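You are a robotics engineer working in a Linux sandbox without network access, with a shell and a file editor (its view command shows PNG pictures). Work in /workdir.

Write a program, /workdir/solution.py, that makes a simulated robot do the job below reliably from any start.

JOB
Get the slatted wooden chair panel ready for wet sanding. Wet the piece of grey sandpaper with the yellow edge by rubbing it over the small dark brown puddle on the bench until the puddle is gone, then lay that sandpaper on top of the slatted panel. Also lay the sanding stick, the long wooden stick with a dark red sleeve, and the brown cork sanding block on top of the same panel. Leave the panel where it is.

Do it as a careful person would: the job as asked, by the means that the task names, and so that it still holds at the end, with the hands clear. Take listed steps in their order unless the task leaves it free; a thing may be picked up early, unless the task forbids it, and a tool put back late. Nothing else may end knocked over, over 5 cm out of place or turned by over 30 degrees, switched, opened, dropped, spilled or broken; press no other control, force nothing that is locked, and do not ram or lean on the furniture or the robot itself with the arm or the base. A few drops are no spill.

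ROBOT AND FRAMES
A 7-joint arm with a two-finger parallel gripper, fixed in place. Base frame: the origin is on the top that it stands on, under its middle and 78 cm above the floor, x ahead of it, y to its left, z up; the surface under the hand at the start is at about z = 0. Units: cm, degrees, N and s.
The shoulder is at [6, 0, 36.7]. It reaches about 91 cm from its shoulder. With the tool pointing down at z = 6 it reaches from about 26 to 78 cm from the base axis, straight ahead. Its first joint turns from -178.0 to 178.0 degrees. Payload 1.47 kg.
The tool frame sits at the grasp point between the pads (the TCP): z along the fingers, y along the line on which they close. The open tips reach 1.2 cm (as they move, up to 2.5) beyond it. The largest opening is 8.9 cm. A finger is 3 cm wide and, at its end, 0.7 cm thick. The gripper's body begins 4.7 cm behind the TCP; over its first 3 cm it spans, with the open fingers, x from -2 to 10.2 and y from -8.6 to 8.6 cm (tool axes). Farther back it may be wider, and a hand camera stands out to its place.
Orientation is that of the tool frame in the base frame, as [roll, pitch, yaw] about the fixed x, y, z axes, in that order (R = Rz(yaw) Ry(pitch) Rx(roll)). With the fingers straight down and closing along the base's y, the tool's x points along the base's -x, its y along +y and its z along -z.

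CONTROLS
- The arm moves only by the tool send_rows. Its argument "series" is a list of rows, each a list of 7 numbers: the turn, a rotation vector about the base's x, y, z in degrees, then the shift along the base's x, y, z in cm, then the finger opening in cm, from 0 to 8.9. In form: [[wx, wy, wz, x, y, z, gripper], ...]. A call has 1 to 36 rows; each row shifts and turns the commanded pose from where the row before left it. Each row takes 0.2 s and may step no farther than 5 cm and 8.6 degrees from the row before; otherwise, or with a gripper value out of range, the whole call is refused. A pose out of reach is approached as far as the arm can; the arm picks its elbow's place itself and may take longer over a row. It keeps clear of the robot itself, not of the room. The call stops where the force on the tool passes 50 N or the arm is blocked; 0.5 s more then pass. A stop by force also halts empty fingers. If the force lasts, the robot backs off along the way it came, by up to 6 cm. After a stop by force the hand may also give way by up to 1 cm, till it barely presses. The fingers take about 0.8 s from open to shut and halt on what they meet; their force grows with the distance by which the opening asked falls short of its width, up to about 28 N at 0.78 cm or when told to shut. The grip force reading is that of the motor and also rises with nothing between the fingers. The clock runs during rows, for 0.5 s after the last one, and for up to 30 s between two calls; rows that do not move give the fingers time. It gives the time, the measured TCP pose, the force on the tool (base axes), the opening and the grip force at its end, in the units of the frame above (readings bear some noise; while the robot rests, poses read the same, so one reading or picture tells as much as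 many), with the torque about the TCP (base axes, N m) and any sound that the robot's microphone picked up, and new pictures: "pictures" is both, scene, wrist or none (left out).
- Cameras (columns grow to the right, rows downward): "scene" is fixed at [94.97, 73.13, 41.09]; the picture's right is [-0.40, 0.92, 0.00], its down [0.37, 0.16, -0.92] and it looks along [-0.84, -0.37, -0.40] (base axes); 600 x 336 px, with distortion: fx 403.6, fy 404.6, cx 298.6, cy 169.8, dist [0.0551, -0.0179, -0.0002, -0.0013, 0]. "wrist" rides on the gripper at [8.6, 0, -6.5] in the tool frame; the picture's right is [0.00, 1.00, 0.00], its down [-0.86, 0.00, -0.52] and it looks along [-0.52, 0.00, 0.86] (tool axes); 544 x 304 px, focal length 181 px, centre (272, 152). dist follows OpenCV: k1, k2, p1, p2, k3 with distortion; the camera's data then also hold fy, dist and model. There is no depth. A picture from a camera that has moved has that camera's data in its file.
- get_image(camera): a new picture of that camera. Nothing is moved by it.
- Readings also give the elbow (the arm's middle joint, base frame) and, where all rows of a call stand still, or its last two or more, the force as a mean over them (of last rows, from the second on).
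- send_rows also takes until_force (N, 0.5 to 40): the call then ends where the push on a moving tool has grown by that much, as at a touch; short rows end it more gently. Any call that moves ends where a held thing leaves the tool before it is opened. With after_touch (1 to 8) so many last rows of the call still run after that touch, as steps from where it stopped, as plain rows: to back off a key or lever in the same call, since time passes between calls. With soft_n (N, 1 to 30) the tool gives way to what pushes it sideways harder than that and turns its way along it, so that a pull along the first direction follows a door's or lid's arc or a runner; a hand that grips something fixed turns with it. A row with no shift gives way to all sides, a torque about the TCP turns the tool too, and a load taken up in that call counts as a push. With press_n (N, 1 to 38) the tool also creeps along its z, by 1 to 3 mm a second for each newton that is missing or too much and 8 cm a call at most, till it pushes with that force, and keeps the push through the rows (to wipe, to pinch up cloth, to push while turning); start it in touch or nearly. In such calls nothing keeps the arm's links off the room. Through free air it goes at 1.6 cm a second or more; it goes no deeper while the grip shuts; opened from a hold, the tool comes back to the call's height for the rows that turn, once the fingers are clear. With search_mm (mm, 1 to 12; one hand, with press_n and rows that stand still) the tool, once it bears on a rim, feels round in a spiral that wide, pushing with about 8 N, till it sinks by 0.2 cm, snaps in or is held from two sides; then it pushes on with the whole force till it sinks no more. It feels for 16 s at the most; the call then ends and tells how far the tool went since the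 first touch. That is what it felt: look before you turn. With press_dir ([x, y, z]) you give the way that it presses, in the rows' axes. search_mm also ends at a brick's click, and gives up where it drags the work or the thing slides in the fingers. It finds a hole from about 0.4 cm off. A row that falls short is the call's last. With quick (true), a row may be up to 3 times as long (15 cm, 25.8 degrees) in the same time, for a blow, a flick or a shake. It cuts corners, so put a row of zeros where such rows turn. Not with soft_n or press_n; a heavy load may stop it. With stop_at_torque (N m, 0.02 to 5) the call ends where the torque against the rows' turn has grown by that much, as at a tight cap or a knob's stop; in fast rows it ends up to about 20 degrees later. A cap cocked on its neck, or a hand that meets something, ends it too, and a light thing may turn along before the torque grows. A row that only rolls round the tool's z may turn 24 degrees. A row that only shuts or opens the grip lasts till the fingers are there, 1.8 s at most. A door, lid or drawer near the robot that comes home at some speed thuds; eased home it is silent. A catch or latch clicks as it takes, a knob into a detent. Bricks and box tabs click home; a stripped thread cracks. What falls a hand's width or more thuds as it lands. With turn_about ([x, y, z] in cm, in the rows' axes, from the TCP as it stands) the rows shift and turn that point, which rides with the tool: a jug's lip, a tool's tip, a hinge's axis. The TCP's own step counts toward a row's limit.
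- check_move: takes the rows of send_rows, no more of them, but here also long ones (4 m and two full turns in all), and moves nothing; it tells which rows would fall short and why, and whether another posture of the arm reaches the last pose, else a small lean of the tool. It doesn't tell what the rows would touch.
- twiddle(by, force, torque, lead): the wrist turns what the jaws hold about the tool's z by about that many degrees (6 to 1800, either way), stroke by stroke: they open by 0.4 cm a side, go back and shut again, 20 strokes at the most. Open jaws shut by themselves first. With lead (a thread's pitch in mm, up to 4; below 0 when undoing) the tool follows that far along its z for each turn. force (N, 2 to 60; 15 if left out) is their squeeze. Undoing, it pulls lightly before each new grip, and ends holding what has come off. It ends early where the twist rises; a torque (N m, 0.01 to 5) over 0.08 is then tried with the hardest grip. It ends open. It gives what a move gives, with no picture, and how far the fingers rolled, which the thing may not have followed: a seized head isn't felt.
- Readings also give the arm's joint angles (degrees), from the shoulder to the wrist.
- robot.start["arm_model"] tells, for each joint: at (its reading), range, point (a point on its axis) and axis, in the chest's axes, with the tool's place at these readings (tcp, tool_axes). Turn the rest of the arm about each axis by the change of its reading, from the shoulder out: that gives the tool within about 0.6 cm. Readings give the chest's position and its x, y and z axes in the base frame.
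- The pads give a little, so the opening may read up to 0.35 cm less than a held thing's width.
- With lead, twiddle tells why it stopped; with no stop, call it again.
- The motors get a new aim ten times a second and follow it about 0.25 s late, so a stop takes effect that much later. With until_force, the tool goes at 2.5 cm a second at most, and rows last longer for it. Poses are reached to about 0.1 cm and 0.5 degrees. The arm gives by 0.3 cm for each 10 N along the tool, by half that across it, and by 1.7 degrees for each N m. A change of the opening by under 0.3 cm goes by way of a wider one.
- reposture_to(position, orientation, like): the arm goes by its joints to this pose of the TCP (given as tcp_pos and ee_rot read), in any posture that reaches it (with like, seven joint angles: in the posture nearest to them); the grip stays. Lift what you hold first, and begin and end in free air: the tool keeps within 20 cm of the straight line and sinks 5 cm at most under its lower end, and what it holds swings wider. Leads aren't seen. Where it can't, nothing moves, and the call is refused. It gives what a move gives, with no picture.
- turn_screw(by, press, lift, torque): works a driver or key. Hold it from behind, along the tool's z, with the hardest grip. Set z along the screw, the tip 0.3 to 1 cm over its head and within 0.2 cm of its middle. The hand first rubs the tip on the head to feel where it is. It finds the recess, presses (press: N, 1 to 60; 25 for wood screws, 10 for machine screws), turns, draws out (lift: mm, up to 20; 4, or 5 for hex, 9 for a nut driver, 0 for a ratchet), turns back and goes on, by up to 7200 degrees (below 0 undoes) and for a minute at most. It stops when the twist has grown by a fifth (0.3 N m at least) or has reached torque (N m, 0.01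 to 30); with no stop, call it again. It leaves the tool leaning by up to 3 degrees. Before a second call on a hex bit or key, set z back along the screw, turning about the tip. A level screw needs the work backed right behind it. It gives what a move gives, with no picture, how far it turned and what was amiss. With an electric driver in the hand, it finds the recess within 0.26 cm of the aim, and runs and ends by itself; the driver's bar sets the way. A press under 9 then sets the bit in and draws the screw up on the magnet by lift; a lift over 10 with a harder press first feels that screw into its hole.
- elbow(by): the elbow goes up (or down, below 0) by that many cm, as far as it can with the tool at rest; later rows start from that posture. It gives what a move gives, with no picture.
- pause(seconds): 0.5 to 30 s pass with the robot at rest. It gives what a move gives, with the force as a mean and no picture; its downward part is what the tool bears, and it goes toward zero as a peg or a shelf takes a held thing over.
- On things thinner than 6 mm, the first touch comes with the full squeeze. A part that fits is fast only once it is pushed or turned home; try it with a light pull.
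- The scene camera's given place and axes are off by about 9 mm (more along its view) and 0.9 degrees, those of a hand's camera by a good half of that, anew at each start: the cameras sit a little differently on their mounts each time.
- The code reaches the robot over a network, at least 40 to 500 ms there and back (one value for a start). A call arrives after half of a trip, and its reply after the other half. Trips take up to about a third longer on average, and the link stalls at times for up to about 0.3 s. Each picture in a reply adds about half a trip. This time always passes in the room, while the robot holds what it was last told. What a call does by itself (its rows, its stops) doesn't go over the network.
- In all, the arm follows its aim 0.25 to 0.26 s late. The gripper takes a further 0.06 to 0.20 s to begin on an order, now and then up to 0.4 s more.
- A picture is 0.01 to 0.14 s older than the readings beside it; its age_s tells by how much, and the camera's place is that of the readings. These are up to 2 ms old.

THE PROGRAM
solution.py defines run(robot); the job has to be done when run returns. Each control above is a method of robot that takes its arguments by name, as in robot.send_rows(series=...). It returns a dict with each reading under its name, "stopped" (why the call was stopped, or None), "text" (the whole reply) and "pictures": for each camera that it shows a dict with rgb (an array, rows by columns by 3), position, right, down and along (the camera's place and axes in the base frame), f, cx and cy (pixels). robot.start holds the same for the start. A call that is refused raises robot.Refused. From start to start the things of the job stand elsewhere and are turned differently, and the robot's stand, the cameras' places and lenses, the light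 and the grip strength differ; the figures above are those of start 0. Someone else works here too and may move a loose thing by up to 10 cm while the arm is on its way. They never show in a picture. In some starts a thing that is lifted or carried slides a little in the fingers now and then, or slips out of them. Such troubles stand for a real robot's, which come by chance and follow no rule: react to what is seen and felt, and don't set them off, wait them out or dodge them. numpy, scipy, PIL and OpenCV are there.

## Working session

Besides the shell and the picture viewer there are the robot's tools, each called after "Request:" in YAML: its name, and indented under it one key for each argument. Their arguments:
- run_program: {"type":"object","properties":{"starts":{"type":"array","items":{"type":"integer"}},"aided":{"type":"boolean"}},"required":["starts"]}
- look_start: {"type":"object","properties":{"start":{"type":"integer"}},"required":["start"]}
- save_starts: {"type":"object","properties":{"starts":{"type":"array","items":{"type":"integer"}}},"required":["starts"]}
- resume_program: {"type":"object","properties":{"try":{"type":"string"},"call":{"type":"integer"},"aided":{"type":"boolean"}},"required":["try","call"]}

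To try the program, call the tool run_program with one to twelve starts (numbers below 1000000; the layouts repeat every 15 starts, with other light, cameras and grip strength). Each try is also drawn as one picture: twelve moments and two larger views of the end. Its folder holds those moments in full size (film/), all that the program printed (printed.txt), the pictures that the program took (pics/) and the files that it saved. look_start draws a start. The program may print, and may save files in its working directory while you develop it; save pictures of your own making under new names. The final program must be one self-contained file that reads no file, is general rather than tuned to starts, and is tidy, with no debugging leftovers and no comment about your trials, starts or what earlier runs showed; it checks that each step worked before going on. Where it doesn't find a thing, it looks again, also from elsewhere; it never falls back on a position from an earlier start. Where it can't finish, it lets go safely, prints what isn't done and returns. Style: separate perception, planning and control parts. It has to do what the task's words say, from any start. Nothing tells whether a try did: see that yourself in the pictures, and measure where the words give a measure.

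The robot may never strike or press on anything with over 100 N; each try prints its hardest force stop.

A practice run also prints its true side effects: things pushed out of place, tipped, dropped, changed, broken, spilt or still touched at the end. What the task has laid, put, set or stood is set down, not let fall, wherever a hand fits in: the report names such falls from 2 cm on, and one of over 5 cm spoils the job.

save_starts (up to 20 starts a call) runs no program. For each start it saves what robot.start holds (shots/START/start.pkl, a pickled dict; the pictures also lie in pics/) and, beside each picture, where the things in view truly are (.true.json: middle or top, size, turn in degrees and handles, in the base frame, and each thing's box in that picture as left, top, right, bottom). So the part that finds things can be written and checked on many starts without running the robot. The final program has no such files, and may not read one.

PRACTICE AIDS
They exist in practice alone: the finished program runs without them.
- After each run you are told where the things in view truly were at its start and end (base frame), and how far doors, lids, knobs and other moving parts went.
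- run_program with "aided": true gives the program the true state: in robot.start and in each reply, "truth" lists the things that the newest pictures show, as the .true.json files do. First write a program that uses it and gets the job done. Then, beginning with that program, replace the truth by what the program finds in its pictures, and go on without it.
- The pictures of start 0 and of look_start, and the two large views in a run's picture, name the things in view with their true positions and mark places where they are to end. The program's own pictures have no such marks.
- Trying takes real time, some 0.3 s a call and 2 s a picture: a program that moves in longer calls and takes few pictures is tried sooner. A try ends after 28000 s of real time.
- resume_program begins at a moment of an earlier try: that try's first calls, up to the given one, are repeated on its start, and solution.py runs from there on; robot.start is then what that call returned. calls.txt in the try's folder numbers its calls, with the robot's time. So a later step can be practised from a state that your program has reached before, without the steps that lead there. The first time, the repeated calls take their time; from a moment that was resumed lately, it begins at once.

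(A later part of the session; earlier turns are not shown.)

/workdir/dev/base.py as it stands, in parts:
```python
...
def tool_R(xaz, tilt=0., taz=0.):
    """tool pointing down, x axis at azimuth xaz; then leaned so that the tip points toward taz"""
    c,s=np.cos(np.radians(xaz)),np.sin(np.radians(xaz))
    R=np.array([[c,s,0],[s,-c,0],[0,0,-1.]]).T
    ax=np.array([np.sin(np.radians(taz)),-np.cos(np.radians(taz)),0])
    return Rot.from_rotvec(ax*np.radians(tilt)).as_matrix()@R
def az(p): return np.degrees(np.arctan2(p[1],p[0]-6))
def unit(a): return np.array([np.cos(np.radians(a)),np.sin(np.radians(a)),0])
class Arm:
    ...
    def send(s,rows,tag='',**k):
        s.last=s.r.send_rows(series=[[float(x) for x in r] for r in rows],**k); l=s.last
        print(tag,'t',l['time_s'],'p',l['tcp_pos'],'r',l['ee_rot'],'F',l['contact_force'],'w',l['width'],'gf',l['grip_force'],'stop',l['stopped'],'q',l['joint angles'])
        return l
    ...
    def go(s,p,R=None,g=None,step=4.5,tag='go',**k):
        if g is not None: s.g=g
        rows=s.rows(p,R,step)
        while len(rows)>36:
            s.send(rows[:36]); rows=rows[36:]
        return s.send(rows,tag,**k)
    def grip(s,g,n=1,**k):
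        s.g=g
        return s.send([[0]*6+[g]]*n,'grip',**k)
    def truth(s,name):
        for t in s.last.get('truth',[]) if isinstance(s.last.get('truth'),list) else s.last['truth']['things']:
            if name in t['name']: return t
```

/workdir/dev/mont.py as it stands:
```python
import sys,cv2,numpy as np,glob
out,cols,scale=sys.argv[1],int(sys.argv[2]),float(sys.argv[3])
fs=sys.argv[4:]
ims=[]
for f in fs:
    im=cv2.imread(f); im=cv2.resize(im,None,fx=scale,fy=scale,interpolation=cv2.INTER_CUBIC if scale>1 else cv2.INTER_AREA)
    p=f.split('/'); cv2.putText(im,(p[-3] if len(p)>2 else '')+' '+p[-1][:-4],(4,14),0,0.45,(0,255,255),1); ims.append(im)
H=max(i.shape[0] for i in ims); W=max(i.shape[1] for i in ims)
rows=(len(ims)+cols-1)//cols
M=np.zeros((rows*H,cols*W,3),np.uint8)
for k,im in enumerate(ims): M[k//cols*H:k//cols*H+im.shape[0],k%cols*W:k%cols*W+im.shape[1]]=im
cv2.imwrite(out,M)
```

View /workdir/tmp/a.png

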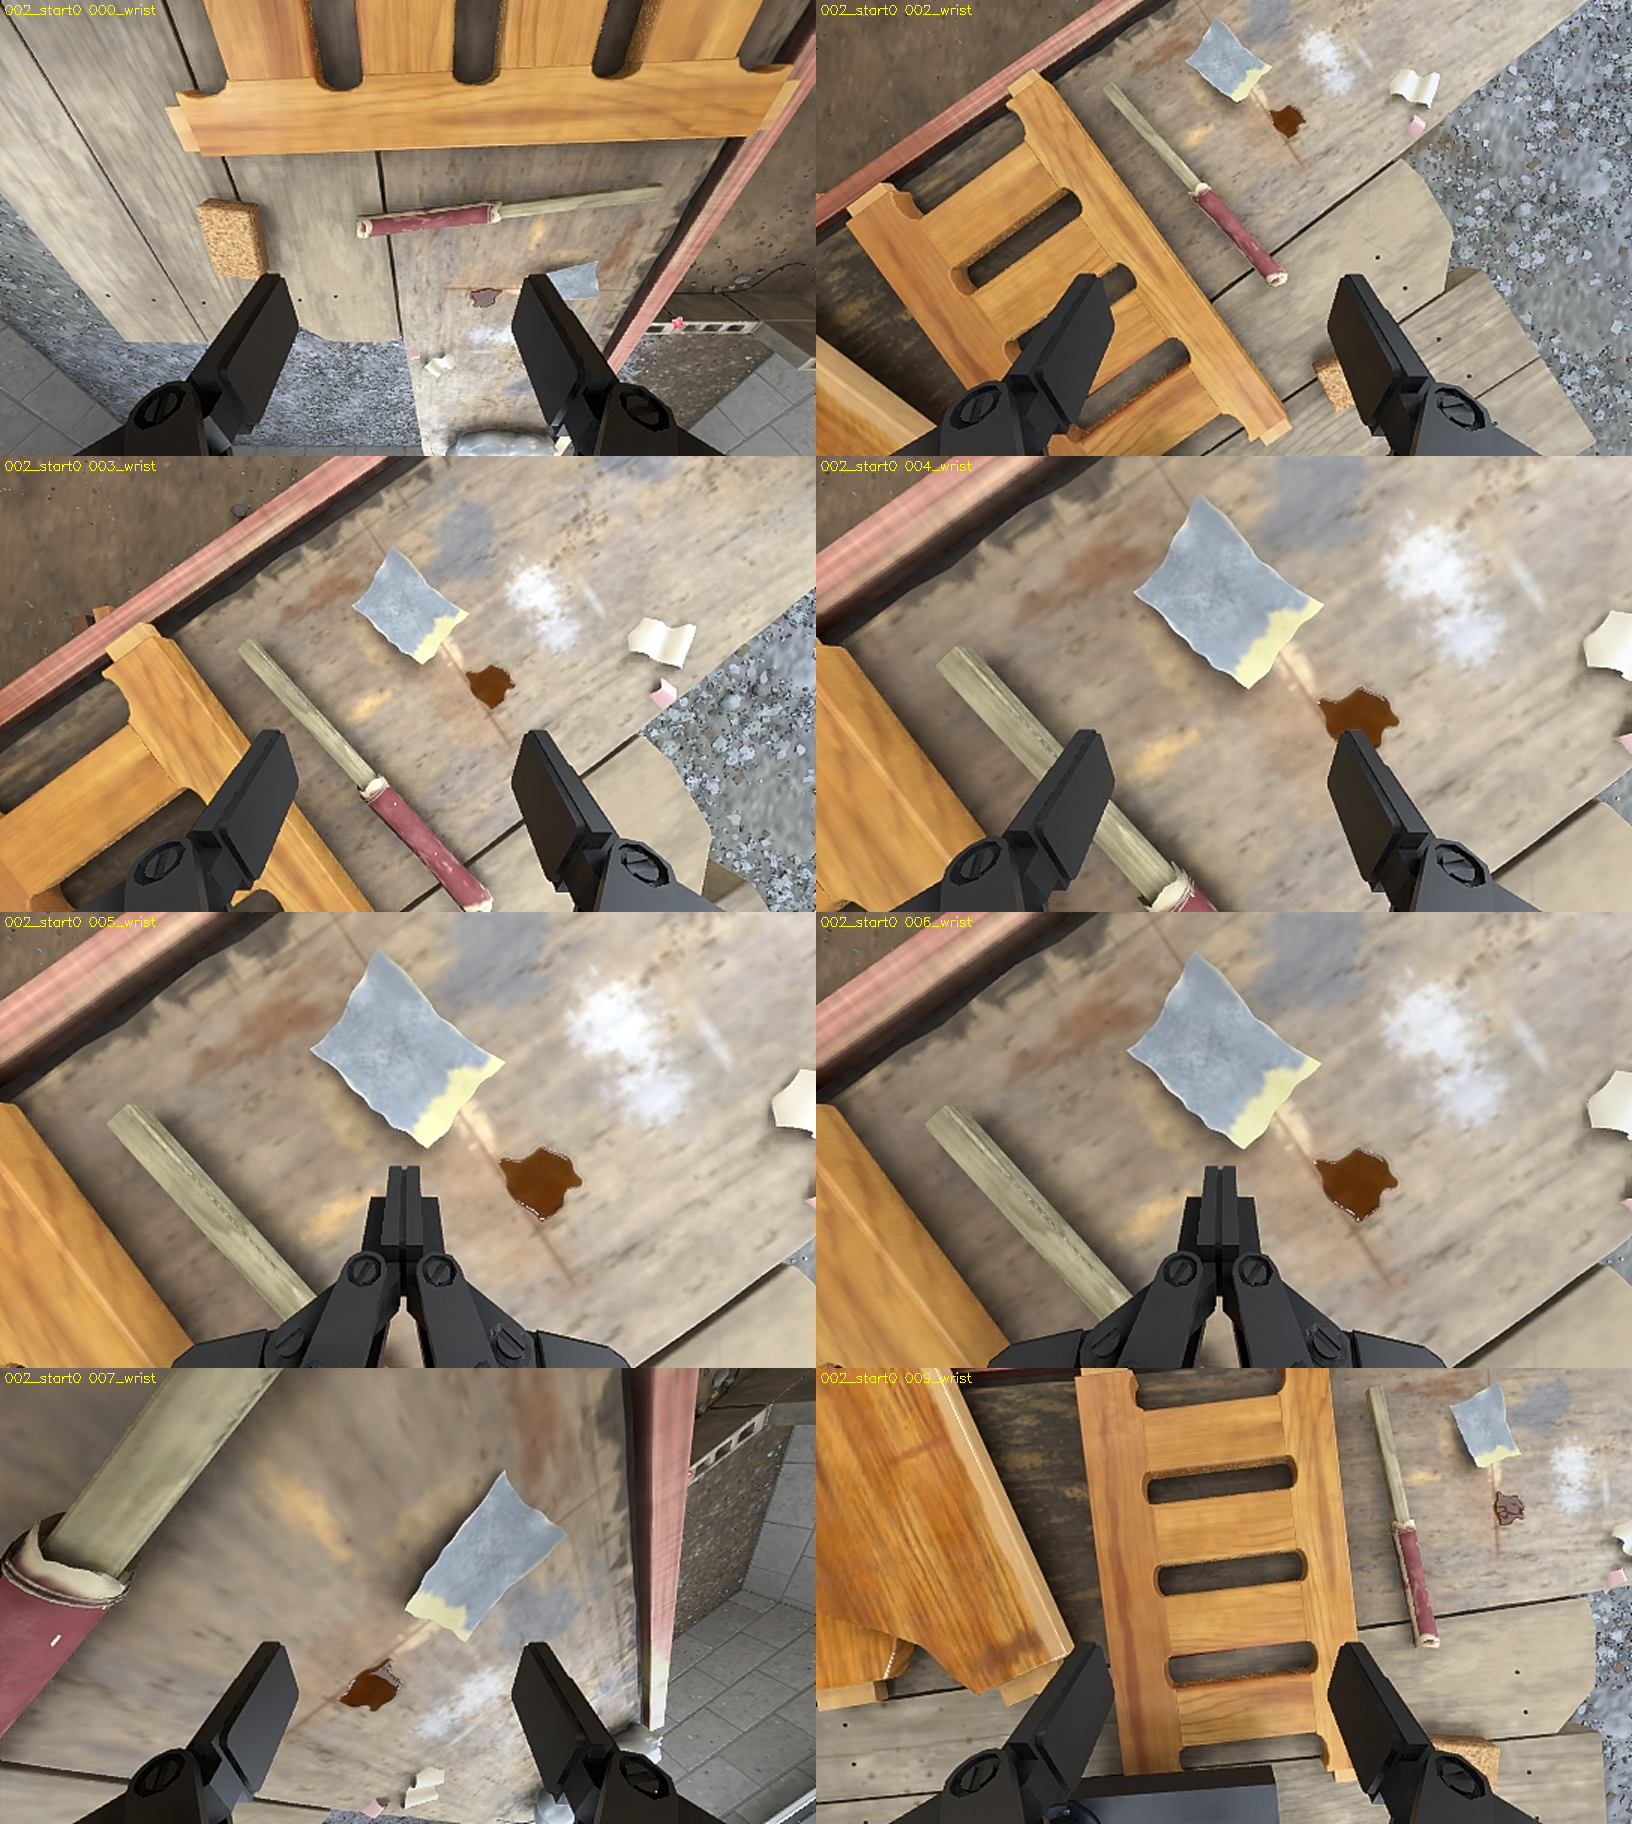

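```bash
cd /workdir; cat >> dev/base.py <<'EOF'
def pix2plane(pic,uv,z=0.):
    d=np.array(pic['along'])+np.array(pic['right'])*(uv[0]-pic['cx'])/pic['f']+np.array(pic['down'])*(uv[1]-pic['cy'])/pic['f']
    o=np.array(pic['position']); return o+d*(z-o[2])/d[2]
def tipdepth(w):
    return 1.2-4.204+np.sqrt(5.5**2-(3.5465-(8.9-w)/2)**2)
def tcp_for(pt,R,w):
    """TCP that puts the lowest finger corner at pt"""
    sx=-np.sign(R[2,0]) if abs(R[2,0])>0.03 else 0
    return np.array(pt)-R[:,2]*tipdepth(w)-R[:,0]*1.5*sx
EOF
python3 - <<'EOF'
import sys,json; sys.path.insert(0,'/workdir/dev')
from base import *
p=json.load(open('/workdir/runs/002_start0/pics/006_wrist.json'))
print(pix2plane(p,((1357-816)/1.5,(1182-912)/1.5)))
for uv in [(1195,952),(1128,1050),(1243,1147),(1320,1062)]: print(pix2plane(p,((uv[0]-816)/1.5,(uv[1]-912)/1.5),0.3))
EOF
cat > dev/e2.py <<'EOF'
def run(robot):
    a=Arm(robot)
    sp=np.array(a.truth('sandpaper')['centre'])
    pud=sp+[2.3,-11.8,-0.2]
    z=az(sp); u=unit(z); S=np.array([6,0,0.])
    a.go(S+u*45+[0,0,30],tool_R(z+90))
    a.go(S+u*50+[0,0,30],tool_R(z,20,z))
    R=tool_R(z,15,z)
    pt=sp-u*1.5; pt[2]=0
    a.go(tcp_for(pt+[0,0,2],R,4.5),R,g=4.5,pictures='both')
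    a.go(tcp_for(pt+[0,0,-1],R,4.5),R,step=0.3,until_force=3,pictures='both')
    print(a.truth('sandpaper'))
    a.send([[0]*6+[4.5]]*3,press_n=6)
    a.send([[0]*6+[g] for g in [3.5,2.5,1.5,0.5,0,0,0,0]],press_n=6,pictures='both'); a.g=0
    print(a.truth('sandpaper'))
    a.go(a.p+[0,0,5],pictures='both')
    print(a.truth('sandpaper'))
    a.go(tcp_for(pud+[0,0,3],R,0),R,pictures='both')
    a.go(tcp_for(pud+[0,0,-1],R,0),R,step=0.3,until_force=3,pictures='both')
    v=unit(z+90)
    rows=[[0,0,0]+list(v*d)+[0] for d in [1]*3+[-1]*6+[1]*6+[-1]*6+[1]*3]
    a.send(rows,press_n=5,pictures='both')
    print(a.last['text'])
    print(a.truth('sandpaper'))
    a.go(a.p+[0,0,7]-u*6,pictures='both')
    print(a.truth('sandpaper'))
    a.go([20,55,12],pictures='both')
    a.go(tcp_for([20,55,4.5],R,0),R)
    a.go(tcp_for([20,55,2],R,0),R,step=0.3,until_force=2,pictures='both')
    a.go(a.p+[0,0,0.5])
    a.grip(5,3,pictures='both')
    a.go(a.p+[0,0,10],pictures='both')
    print(a.truth('sandpaper'))
EOF
cat dev/base.py dev/e2.py > solution.py
```

```text
[52.07301944 52.28609128  0.        ]
[51.54951586 70.45172909  0.3       ]
[44.49417935 67.71861152  0.3       ]
[47.13550523 58.41235263  0.3       ]
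[54.27958028 60.17751371  0.3       ]
```

Request:
run_program:
  starts: [0]
  aided: true

```text
start 0: the program ran to its end; ended at 49 s after 17 calls; force stops 0; side effects: none; picture: runs/003_start0/film.png
truly, at the start (base frame, cm): grey sandpaper middle [49.0, 63.6, 0.2], its own corners [[51.4, 70.0, 0.4], [44.2, 67.3, 0.2], [46.9, 57.9, 1.1], [54.2, 59.6, 0.0]], 100% lying open; slatted chair panel middle [10.0, 45.8, 1.4], turned 92.0 degrees; sanding stick middle [35.3, 51.8, 1.4], turned -82.0 degrees; sanding block middle [39.9, 16.6, 1.5], turned -8.0 degrees
truly, at the end (base frame, cm): grey sandpaper middle [21.0, 56.6, 3.4], its own corners [[23.4, 62.8, 3.1], [17.2, 58.4, 1.9], [17.8, 51.9, 4.3], [25.2, 52.8, 2.7]], 83% lying open; slatted chair panel middle [10.0, 45.8, 1.4], turned 92.0 degrees; sanding stick middle [35.3, 51.8, 1.4], turned -82.0 degrees; sanding block middle [39.9, 16.6, 1.5], turned -8.0 degrees
] F [2.5, -1.4, 5.0] w 0.17 gf 28.0 stop None q [44.1, 61.7, 5.7, 78.6, -6.4, 25.1, -4.4]
time_s: 33.3
tcp_pos: [51.88, 52.63, 2.85]
ee_rot: [179.7, -15.0, 56.0]
contact_force: [2.5, -1.4, 5.0]
moment: [-0.09, -0.05, 0.04]
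width: 0.17
grip_force: 28.0
joint angles: [44.1, 61.7, 5.7, 78.6, -6.4, 25.1, -4.4]
elbow: [25.89, 19.95, 46.09]
joints allow a turn about the tool's z of: [210.0, -200.0]
chest position: [0.0, -0.01, 36.7]
chest axes: [[1.0, 0.0, 0.0001], [0.0, 1.0, 0.0001], [-0.0001, -0.0001, 1.0]]
{'name': 'grey sandpaper', 'centre': [52.5, 53.2, 0.5], 'corners': [[49.1, 48.6, 0.6], [56.6, 49.8, 0.4], [54.9, 59.3, 1.2], [48.6, 55.2, 0.1]], 'top_z': 1.9, 'own_corners': [[54.9, 59.3, 1.2], [48.6, 55.2, 0.1], [49.1, 48.6, 0.6], [56.6, 49.8, 0.4]], 'lies_open': 0.81}
go t 35.8 p [48.36, 47.55, 9.64] r [-180.0, -14.9, 56.0] F [-0.1, -0.2, -0.3] w 0.17 gf 28.0 stop None q [41.2, 42.8, 7.1, 101.5, -6.3, 21.3, -4.6]
{'name': 'grey sandpaper', 'centre': [48.9, 48.2, 6.8], 'corners': [[45.6, 43.4, 7.0], [52.5, 45.3, 4.2], [51.3, 54.3, 7.8], [45.7, 49.9, 4.8]], 'top_z': 8.6, 'own_corners': [[51.3, 54.3, 7.8], [45.7, 49.9, 4.8], [45.6, 43.4, 7.0], [52.5, 45.3, 4.2]], 'lies_open': 0.71}
go t 39.1 p [20.2, 54.74, 11.84] r [179.9, -14.9, 56.0] F [-0.4, -0.1, -0.6] w 0.17 gf 27.8 stop None q [78.4, 30.0, -2.7, 119.2, -13.0, 17.2, 32.1]
go t 41.4 p [20.29, 55.77, 7.2] r [179.9, -14.9, 56.0] F [-0.6, 0.0, 0.5] w 0.17 gf 27.7 stop None q [79.2, 38.0, -3.6, 115.4, -13.6, 13.0, 33.5]
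go t 43.8 p [20.41, 55.83, 5.59] r [179.9, -14.9, 56.0] F [1.4, 0.1, 1.4] w 0.17 gf 28.4 stop stopped in row 8: the force on the tool changed by as much as was asked; the commanded pose now lies on the row's line, as far along as the tool got q [79.3, 40.6, -4.0, 114.5, -13.8, 11.4, 33.8]
go t 45.2 p [20.42, 55.84, 5.99] r [179.9, -14.9, 56.0] F [0.4, -0.5, 0.0] w 0.17 gf 27.5 stop None q [79.2, 39.9, -3.8, 114.7, -13.7, 11.8, 33.7]
grip t 47.2 p [20.41, 55.87, 6.01] r [-179.7, -15.1, 55.9] F [-0.1, 0.3, 0.0] w 4.97 gf 0.0 stop None q [78.9, 39.9, -3.6, 114.9, -13.6, 11.3, 33.5]
go t 48.9 p [20.25, 55.68, 15.92] r [-179.7, -15.1, 55.9] F [0.8, -0.2, -1.0] w 4.97 gf 0.0 stop None q [76.8, 25.7, -0.6, 117.6, -12.0, 22.9, 30.8]
{'name': 'grey sandpaper', 'centre': [21.0, 56.6, 3.4], 'corners': [[17.8, 51.9, 4.3], [25.2, 52.8, 2.7], [23.4, 62.8, 3.1], [17.2, 58.4, 1.9]], 'top_z': 5.3, 'own_corners': [[23.4, 62.8, 3.1], [17.2, 58.4, 1.9], [17.8, 51.9, 4.3], [25.2, 52.8, 2.7]], 'lies_open': 0.83}
```

```bash
cd /workdir; head -12 runs/003_start0/printed.txt | cut -c1-330; python3 dev/mont.py tmp/a.png 3 1 runs/003_start0/pics/0{04,06,07,09,10,11,12,14,16,17}_wrist.png runs/003_start0/pics/0{07,11,17}_scene.png; ls runs/003_start0/pics/*wrist.png
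```

```text
go t 1.7 p [31.24, 37.29, 29.99] r [179.7, 0.0, 145.8] F [-0.1, 0.1, 0.0] w 8.88 gf 0.0 stop None q [51.8, -2.2, 4.1, 124.1, 0.2, 57.8, -90.0]
go t 4.9 p [33.88, 41.44, 30.07] r [-179.5, -19.9, 56.3] F [0.7, 0.0, -0.2] w 8.88 gf 0.1 stop None q [46.9, -4.5, 9.0, 133.6, 2.5, 31.0, -2.3]
go t 8.3 p [48.62, 63.22, 4.6] r [180.0, -15.1, 55.9] F [0.7, -0.7, 0.5] w 4.48 gf 0.1 stop None q [54.1, 75.5, 4.1, 48.2, -5.5, 41.3, 2.4]
go t 11.2 p [48.76, 62.83, 2.74] r [180.0, -15.1, 55.9] F [0.5, 0.6, 0.3] w 4.48 gf 0.0 stop stopped in row 9: the force on the tool changed by as much as was asked; the commanded pose now lies on the row's line, as far along as the tool got q [53.8, 77.6, 4.1, 47.5, -5.6, 40.0, 2.1]
{'name': 'grey sandpaper', 'centre': [49.1, 63.6, 0.2], 'corners': [[47.1, 57.8, 0.9], [54.4, 59.7, 0.0], [51.3, 70.1, 0.6], [44.2, 67.2, 0.1]], 'top_z': 0.9, 'own_corners': [[51.3, 70.1, 0.6], [44.2, 67.2, 0.1], [47.1, 57.8, 0.9], [54.4, 59.7, 0.0]], 'lies_open': 1.0}
 t 12.9 p [48.89, 63.05, 2.74] r [180.0, -15.2, 55.9] F [-1.0, -1.6, 5.1] w 4.52 gf 0.3 stop None q [53.9, 78.6, 4.2, 45.6, -5.5, 40.7, 2.0]
 t 19.7 p [48.93, 63.19, 2.88] r [179.8, -15.3, 56.0] F [0.4, -0.7, 5.6] w 0.2 gf 27.7 stop None q [54.0, 78.9, 4.0, 45.0, -5.7, 41.0, 2.1]
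{'name': 'grey sandpaper', 'centre': [49.5, 63.8, 0.5], 'corners': [[46.2, 59.0, 0.6], [53.7, 60.4, 0.4], [52.2, 69.8, 1.3], [45.7, 66.0, 0.2]], 'top_z': 1.9, 'own_corners': [[52.2, 69.8, 1.3], [45.7, 66.0, 0.2], [46.2, 59.0, 0.6], [53.7, 60.4, 0.4]], 'lies_open': 0.81}
go t 21.3 p [48.56, 62.75, 7.13] r [179.8, -15.2, 56.0] F [0.1, -0.4, -0.8] w 0.17 gf 28.0 stop None q [53.7, 70.2, 4.2, 54.0, -5.8, 40.9, 2.5]
{'name': 'grey sandpaper', 'centre': [49.1, 63.4, 4.1], 'corners': [[45.9, 58.6, 4.4], [52.5, 60.7, 1.2], [51.6, 69.4, 5.3], [46.4, 65.2, 1.8]], 'top_z': 6.1, 'own_corners': [[51.6, 69.4, 5.3], [46.4, 65.2, 1.8], [45.9, 58.6, 4.4], [52.5, 60.7, 1.2]], 'lies_open': 0.68}
go t 23.8 p [52.13, 52.83, 5.75] r [-180.0, -14.8, 55.5] F [0.3, 0.3, -0.3] w 0.17 gf 28.1 stop None q [44.0, 58.4, 5.8, 79.2, -5.6, 28.0, -4.5]
go t 27.4 p [51.64, 52.64, 2.9] r [180.0, -14.8, 56.0] F [0.1, -0.7, 0.8] w 0.17 gf 28.1 stop stopped in row 12: the force on the tool changed by as much as was asked; the commanded pose now lies on the row's line, as far along as the tool got q [44.2, 61.4, 5.7, 79.0, -6.0, 25.2, -4.6]
runs/003_start0/pics/000_wrist.png
runs/003_start0/pics/003_wrist.png
runs/003_start0/pics/004_wrist.png
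runs/003_start0/pics/006_wrist.png
runs/003_start0/pics/007_wrist.png
runs/003_start0/pics/008_wrist.png
runs/003_start0/pics/009_wrist.png
runs/003_start0/pics/010_wrist.png
runs/003_start0/pics/011_wrist.png
runs/003_start0/pics/012_wrist.png
runs/003_start0/pics/014_wrist.png
runs/003_start0/pics/016_wrist.png
runs/003_start0/pics/017_wrist.png
```

View /workdir/tmp/a.png

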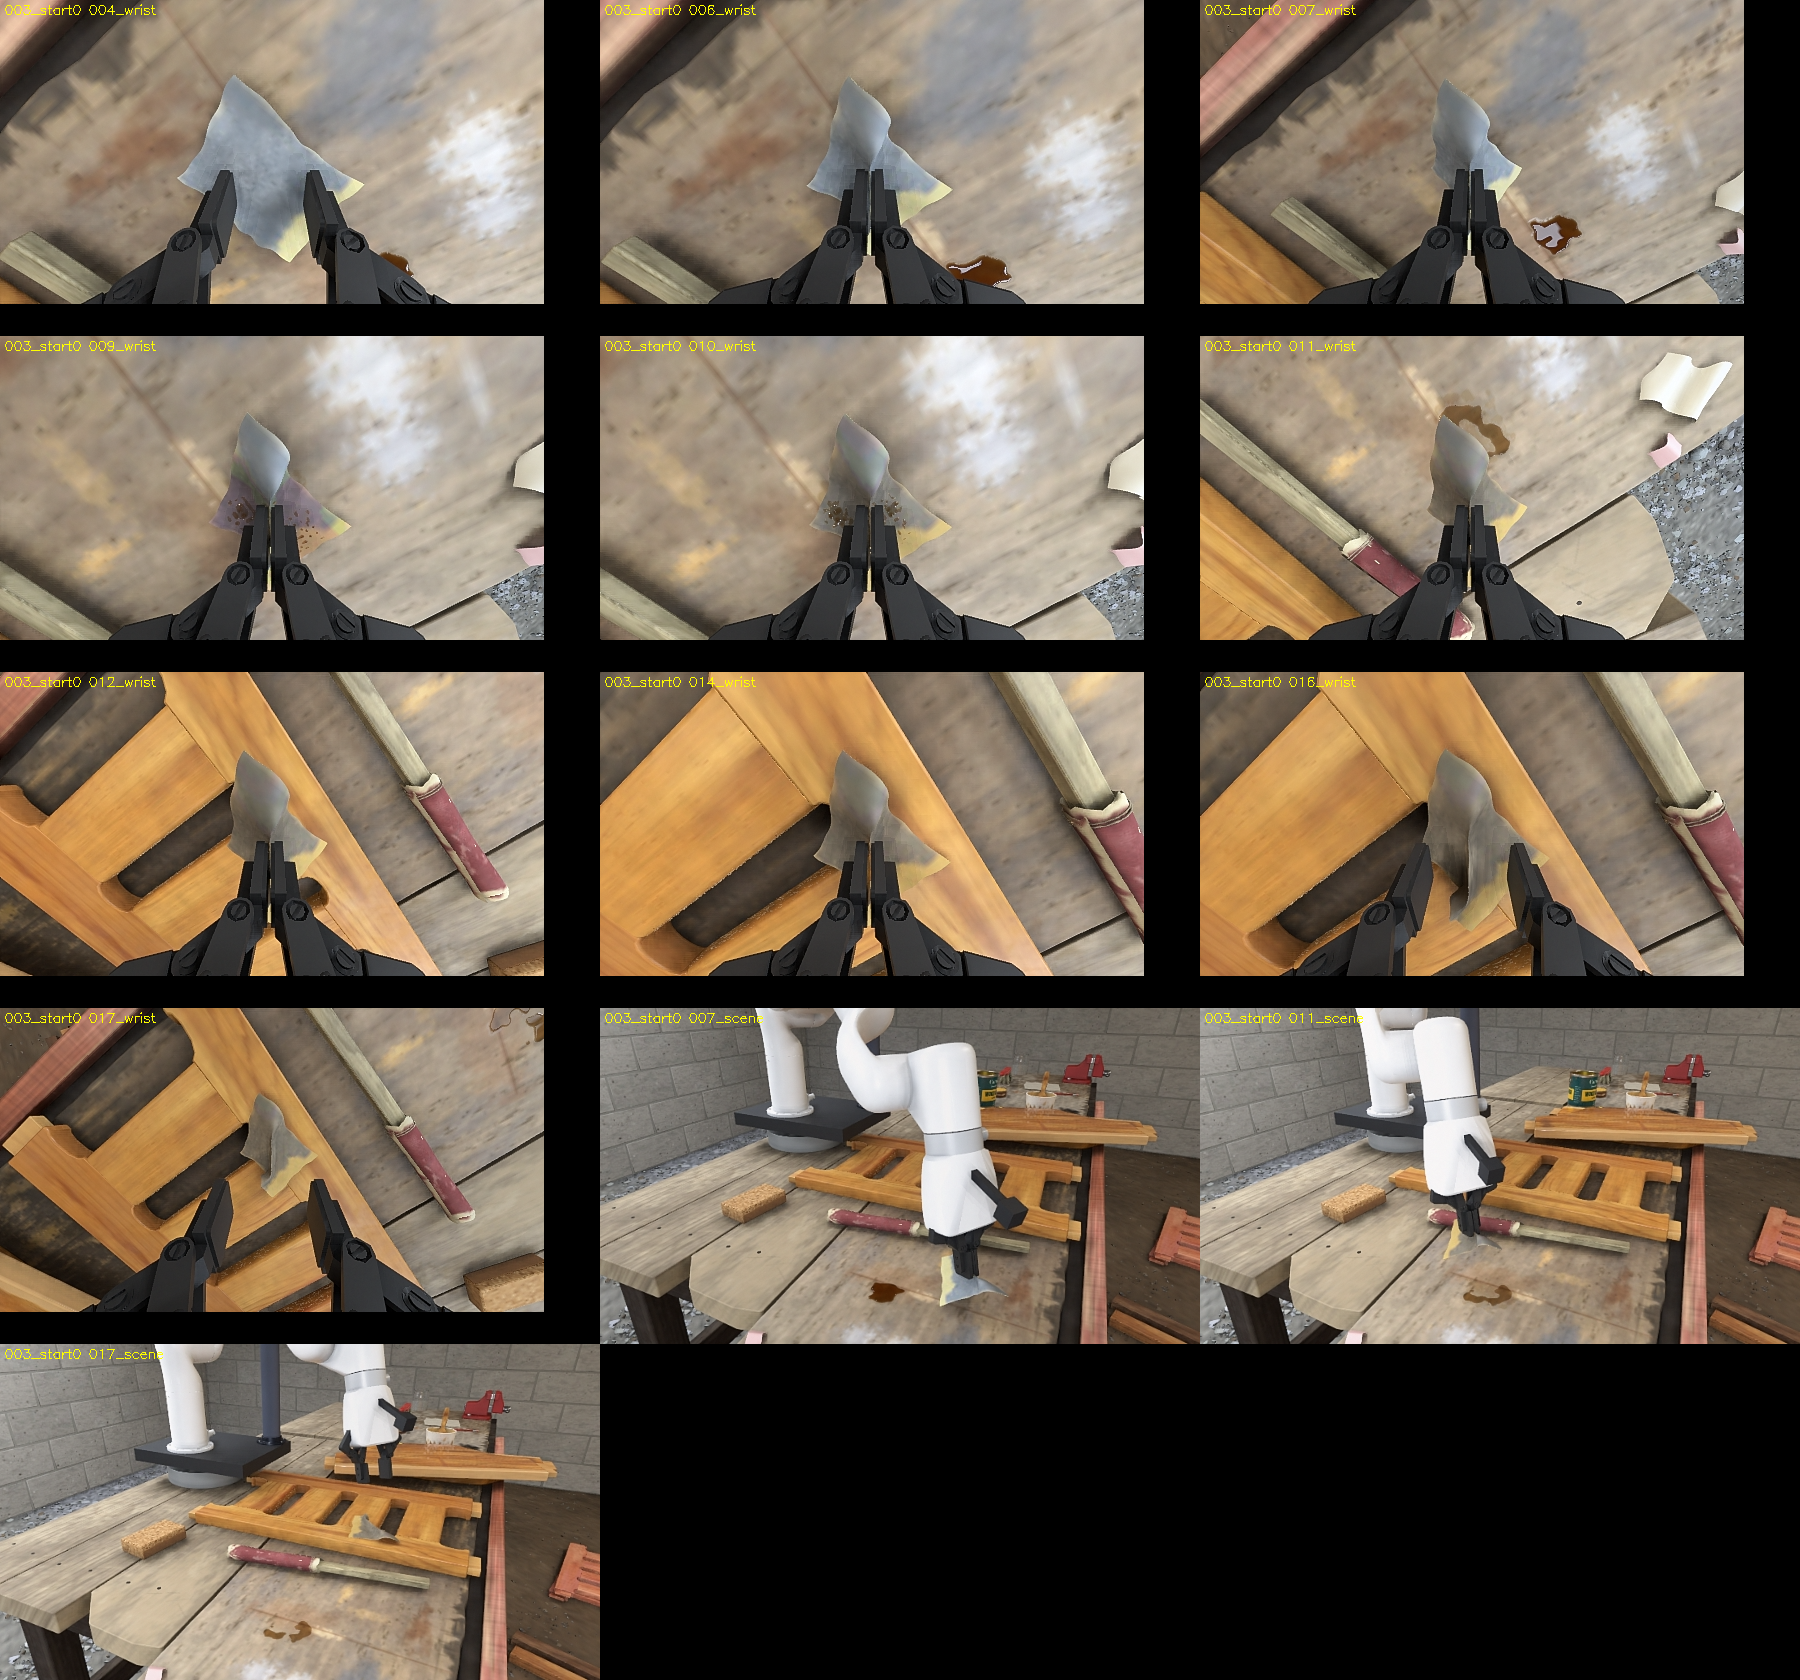

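```bash
cd /workdir; cat > dev/e3.py <<'EOF'
def path_rows(pts,g,step):
    rows=[]
    for p,q in zip(pts[:-1],pts[1:]):
        d=np.array(q)-p; n=int(np.ceil(np.linalg.norm(d)/step-1e-6))
        if n: rows+=[[0,0,0]+list(d/n)+[g]]*n
    return rows
def run(robot):
    a=Arm(robot); a.g=0
    pud=np.array([51.8,52.0,0])
    z=az(pud); u=unit(z); v=unit(z+90)
    R=tool_R(z,10,z)
    view=pud-u*9+[0,0,14]
    a.go(view,tool_R(z,25,z),pictures='both')
    for k in range(3):
        e1,e2=(u,v) if k%2==0 else (v,u)
        pts=[np.zeros(3)]
        for i,o in enumerate(np.linspace(-3,3,5)):
            s=1 if i%2 else -1
            pts+=[e1*o+e2*3.5*s,e1*o-e2*3.5*s]
        pts.append(np.zeros(3))
        a.go(tcp_for(pud+[0,0,2],R,0),R)
        a.go(tcp_for(pud+[0,0,-1],R,0),R,step=0.3,until_force=3)
        rows=path_rows(pts,0,1.2)
        for i in range(0,len(rows),30):
            a.send(rows[i:i+30],press_n=5,press_dir=[0,0,-1])
        a.go(a.p+[0,0,5])
        a.go(view,tool_R(z,25,z),pictures='both')
        print(a.truth('sandpaper'))
    R=tool_R(z)
    a.go([24,45,12],R)
    a.go(tcp_for([24,45,4.5],R,0),R)
    a.go(tcp_for([24,45,2],R,0),R,step=0.3,until_force=2,pictures='both')
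    a.send([[0]*6+[g] for g in [0,1,2,3,4,4.5,4.5]],press_n=2,pictures='both'); a.g=4.5
    a.go(a.p+[0,0,10],pictures='both')
    print(a.truth('sandpaper'))
EOF
cat dev/base.py dev/e3.py > solution.py
```

```text
(no output)
```

Request:
resume_program:
  try: "003_start0"
  call: 7
  aided: true

```text
start 0: the program ran to its end; ended at 95 s after 24 calls; force stops 0; side effects: none; picture: runs/004_start0/film.png
truly, at the start (base frame, cm): grey sandpaper middle [49.0, 63.6, 0.2], its own corners [[51.4, 70.0, 0.4], [44.2, 67.3, 0.2], [46.9, 57.9, 1.1], [54.2, 59.6, 0.0]], 100% lying open; slatted chair panel middle [10.0, 45.8, 1.4], turned 92.0 degrees; sanding stick middle [35.3, 51.8, 1.4], turned -82.0 degrees; sanding block middle [39.9, 16.6, 1.5], turned -8.0 degrees
truly, at the end (base frame, cm): grey sandpaper middle [23.3, 46.1, 3.2], its own corners [[24.9, 52.5, 3.6], [19.1, 47.5, 2.6], [20.4, 41.2, 3.6], [27.8, 42.7, 2.7]], 86% lying open; slatted chair panel middle [10.0, 45.8, 1.4], turned 92.0 degrees; sanding stick middle [35.3, 51.8, 1.4], turned -82.0 degrees; sanding block middle [39.9, 16.6, 1.5], turned -8.0 degrees; crumpled sandpaper scrap middle [66.6, 40.9, 0.4], its own corners [[67.4, 42.3, 0.1], [65.0, 41.5, 0.0], [65.7, 39.3, 0.0], [68.0, 40.5, 0.1]], 100% lying open
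1.8, 13.2], [43.3, 48.1, 9.7], [42.9, 41.8, 10.3], [50.3, 42.8, 9.1]], 'lies_open': 0.71}
go t 66.3 p [52.7, 52.75, 4.76] r [179.7, -10.2, 48.8] F [0.5, 0.0, -0.7] w 0.16 gf 28.0 stop None q [45.1, 62.5, 4.9, 71.0, -7.2, 36.5, 3.7]
go t 69.1 p [52.65, 52.9, 2.83] r [179.7, -10.2, 48.8] F [0.1, 0.0, 1.1] w 0.16 gf 27.8 stop stopped in row 9: the force on the tool changed by as much as was asked; the commanded pose now lies on the row's line, as far along as the tool got q [45.3, 65.3, 4.8, 69.3, -7.4, 35.5, 3.8]
 t 75.9 p [52.66, 54.93, 2.78] r [-179.9, -10.2, 48.4] F [-2.0, 1.6, 3.2] w 0.16 gf 27.8 stop None q [46.6, 69.3, 5.1, 61.6, -7.2, 39.2, 4.7]
 t 79.9 p [52.65, 53.12, 2.78] r [-179.9, -10.4, 48.4] F [-0.3, 1.6, 4.0] w 0.16 gf 27.5 stop None q [45.2, 65.7, 5.2, 68.7, -7.5, 35.6, 4.2]
go t 81.2 p [52.51, 52.89, 7.46] r [-179.9, -10.2, 48.4] F [0.0, -0.2, 0.1] w 0.16 gf 27.8 stop None q [44.7, 59.1, 5.6, 72.6, -7.3, 38.5, 4.1]
go t 83.4 p [45.62, 45.27, 14.03] r [179.9, -24.9, 48.9] F [0.4, 0.4, 0.0] w 0.16 gf 27.8 stop None q [44.5, 30.5, 3.1, 120.1, -10.5, 4.5, 8.2]
{'name': 'grey sandpaper', 'centre': [46.5, 46.2, 11.5], 'corners': [[42.8, 41.9, 10.5], [50.3, 42.9, 9.4], [49.0, 52.0, 13.4], [43.3, 48.2, 10.0]], 'top_z': 13.7, 'own_corners': [[49.0, 52.0, 13.4], [43.3, 48.2, 10.0], [42.8, 41.9, 10.5], [50.3, 42.9, 9.4]], 'lies_open': 0.72}
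go t 85.6 p [24.07, 44.95, 11.97] r [179.7, 0.0, 48.4] F [1.3, -0.8, -0.1] w 0.16 gf 27.9 stop None q [60.3, 23.1, 7.7, 125.1, -6.1, 32.2, 24.2]
go t 87.5 p [24.04, 45.05, 6.89] r [-179.8, 0.1, 48.6] F [-0.4, 0.0, -0.6] w 0.16 gf 27.9 stop None q [60.7, 30.7, 6.8, 124.3, -7.7, 25.4, 25.0]
go t 89.6 p [24.25, 45.0, 5.63] r [-179.8, 0.1, 48.5] F [-0.8, -0.1, 1.3] w 0.16 gf 27.6 stop stopped in row 6: the force on the tool changed by as much as was asked; the commanded pose now lies on the row's line, as far along as the tool got q [60.8, 32.7, 6.4, 123.8, -8.1, 23.9, 25.1]
 t 93.2 p [24.3, 45.01, 5.19] r [-179.8, 0.0, 48.6] F [0.1, -0.6, 1.4] w 4.44 gf 0.1 stop None q [60.9, 33.4, 6.3, 123.7, -8.2, 23.2, 25.1]
go t 94.9 p [24.2, 44.75, 14.87] r [-179.8, 0.0, 48.6] F [0.4, 0.8, -0.7] w 4.44 gf 0.0 stop None q [58.3, 18.9, 9.6, 125.5, -5.0, 35.9, 22.8]
{'name': 'grey sandpaper', 'centre': [23.3, 46.1, 3.2], 'corners': [[20.4, 41.2, 3.6], [27.8, 42.7, 2.7], [24.9, 52.5, 3.6], [19.1, 47.5, 2.6]], 'top_z': 4.7, 'own_corners': [[24.9, 52.5, 3.6], [19.1, 47.5, 2.6], [20.4, 41.2, 3.6], [27.8, 42.7, 2.7]], 'lies_open': 0.86}
```

```bash
cd /workdir; ls runs/004_start0/pics/*wrist.png; python3 dev/mont.py tmp/a.png 3 1.1 runs/004_start0/pics/*_wrist.png
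```

```text
runs/004_start0/pics/010_wrist.png
runs/004_start0/pics/011_wrist.png
runs/004_start0/pics/020_wrist.png
runs/004_start0/pics/029_wrist.png
runs/004_start0/pics/038_wrist.png
runs/004_start0/pics/041_wrist.png
runs/004_start0/pics/042_wrist.png
runs/004_start0/pics/043_wrist.png
```

View /workdir/tmp/a.png

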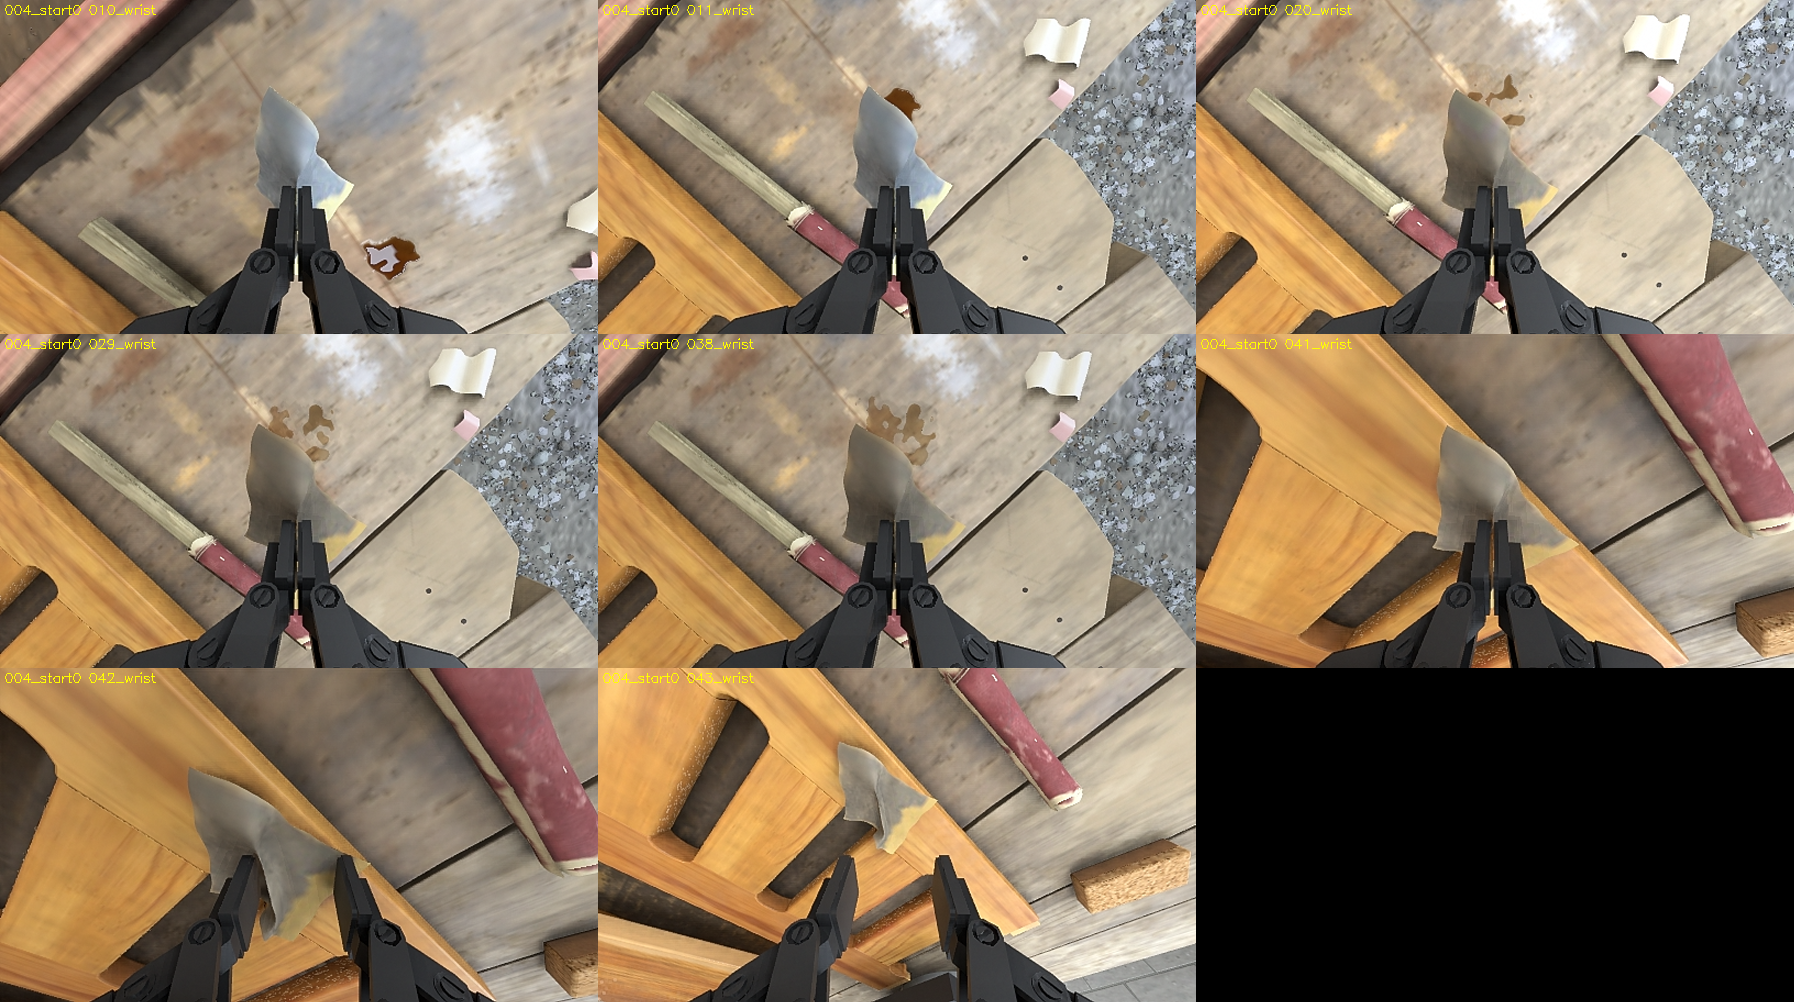

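```bash
cd /workdir; cat > dev/ortho.py <<'EOF'
import numpy as np, cv2, json, sys
def load(f):
    p=json.load(open(f[:-4]+'.json')); p={k:(np.array(v) if isinstance(v,list) else v) for k,v in p.items()}
    p['rgb']=cv2.imread(f)[:,:,::-1].copy(); return p
def proj(p,X):
    d=X-p['position']; z=d@p['along']; x=d@p['right']/z; y=d@p['down']/z
    if 'dist' in p:
        k1,k2,p1,p2,k3=p['dist']; r=x*x+y*y; g=1+k1*r+k2*r*r+k3*r**3
        x,y=x*g+2*p1*x*y+p2*(r+2*x*x),y*g+p1*(r+2*y*y)+2*p2*x*y
    return np.stack([np.where(z>0,p['cx']+p['f']*x,-9),p['cy']+p.get('fy',p['f'])*y],-1)
def ortho(p,c,half,res,z=0):
    g=np.arange(-half,half,res); X,Y=np.meshgrid(c[0]+g,c[1]-g)
    uv=proj(p,np.stack([X,Y,np.full_like(X,z)],-1)).astype(np.float32)
    return cv2.remap(p['rgb'],uv[...,0],uv[...,1],cv2.INTER_CUBIC)
if __name__=='__main__':
    out,cols,x,y,half,res=sys.argv[1],int(sys.argv[2]),*map(float,sys.argv[3:7])
    ims=[]
    for f in sys.argv[7:]:
        im=ortho(load(f),(x,y),half,res)[:,:,::-1].copy(); q=f.split('/'); cv2.putText(im,q[-3]+' '+q[-1][:-4],(4,14),0,0.45,(0,0,255),1); ims.append(im)
    while len(ims)%cols: ims.append(ims[0]*0)
    cv2.imwrite(out,np.vstack([np.hstack(ims[i:i+cols]) for i in range(0,len(ims),cols)]))
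EOF
python3 dev/ortho.py tmp/a.png 5 52 52 9 0.06 runs/004_start0/pics/0{11,20,29,38,41,42,43}_scene.png runs/003_start0/pics/0{11,12,14,16,17}_scene.png runs/004_start0/pics/0{20,29,38}_wrist.png
```

```text
(no output)
```

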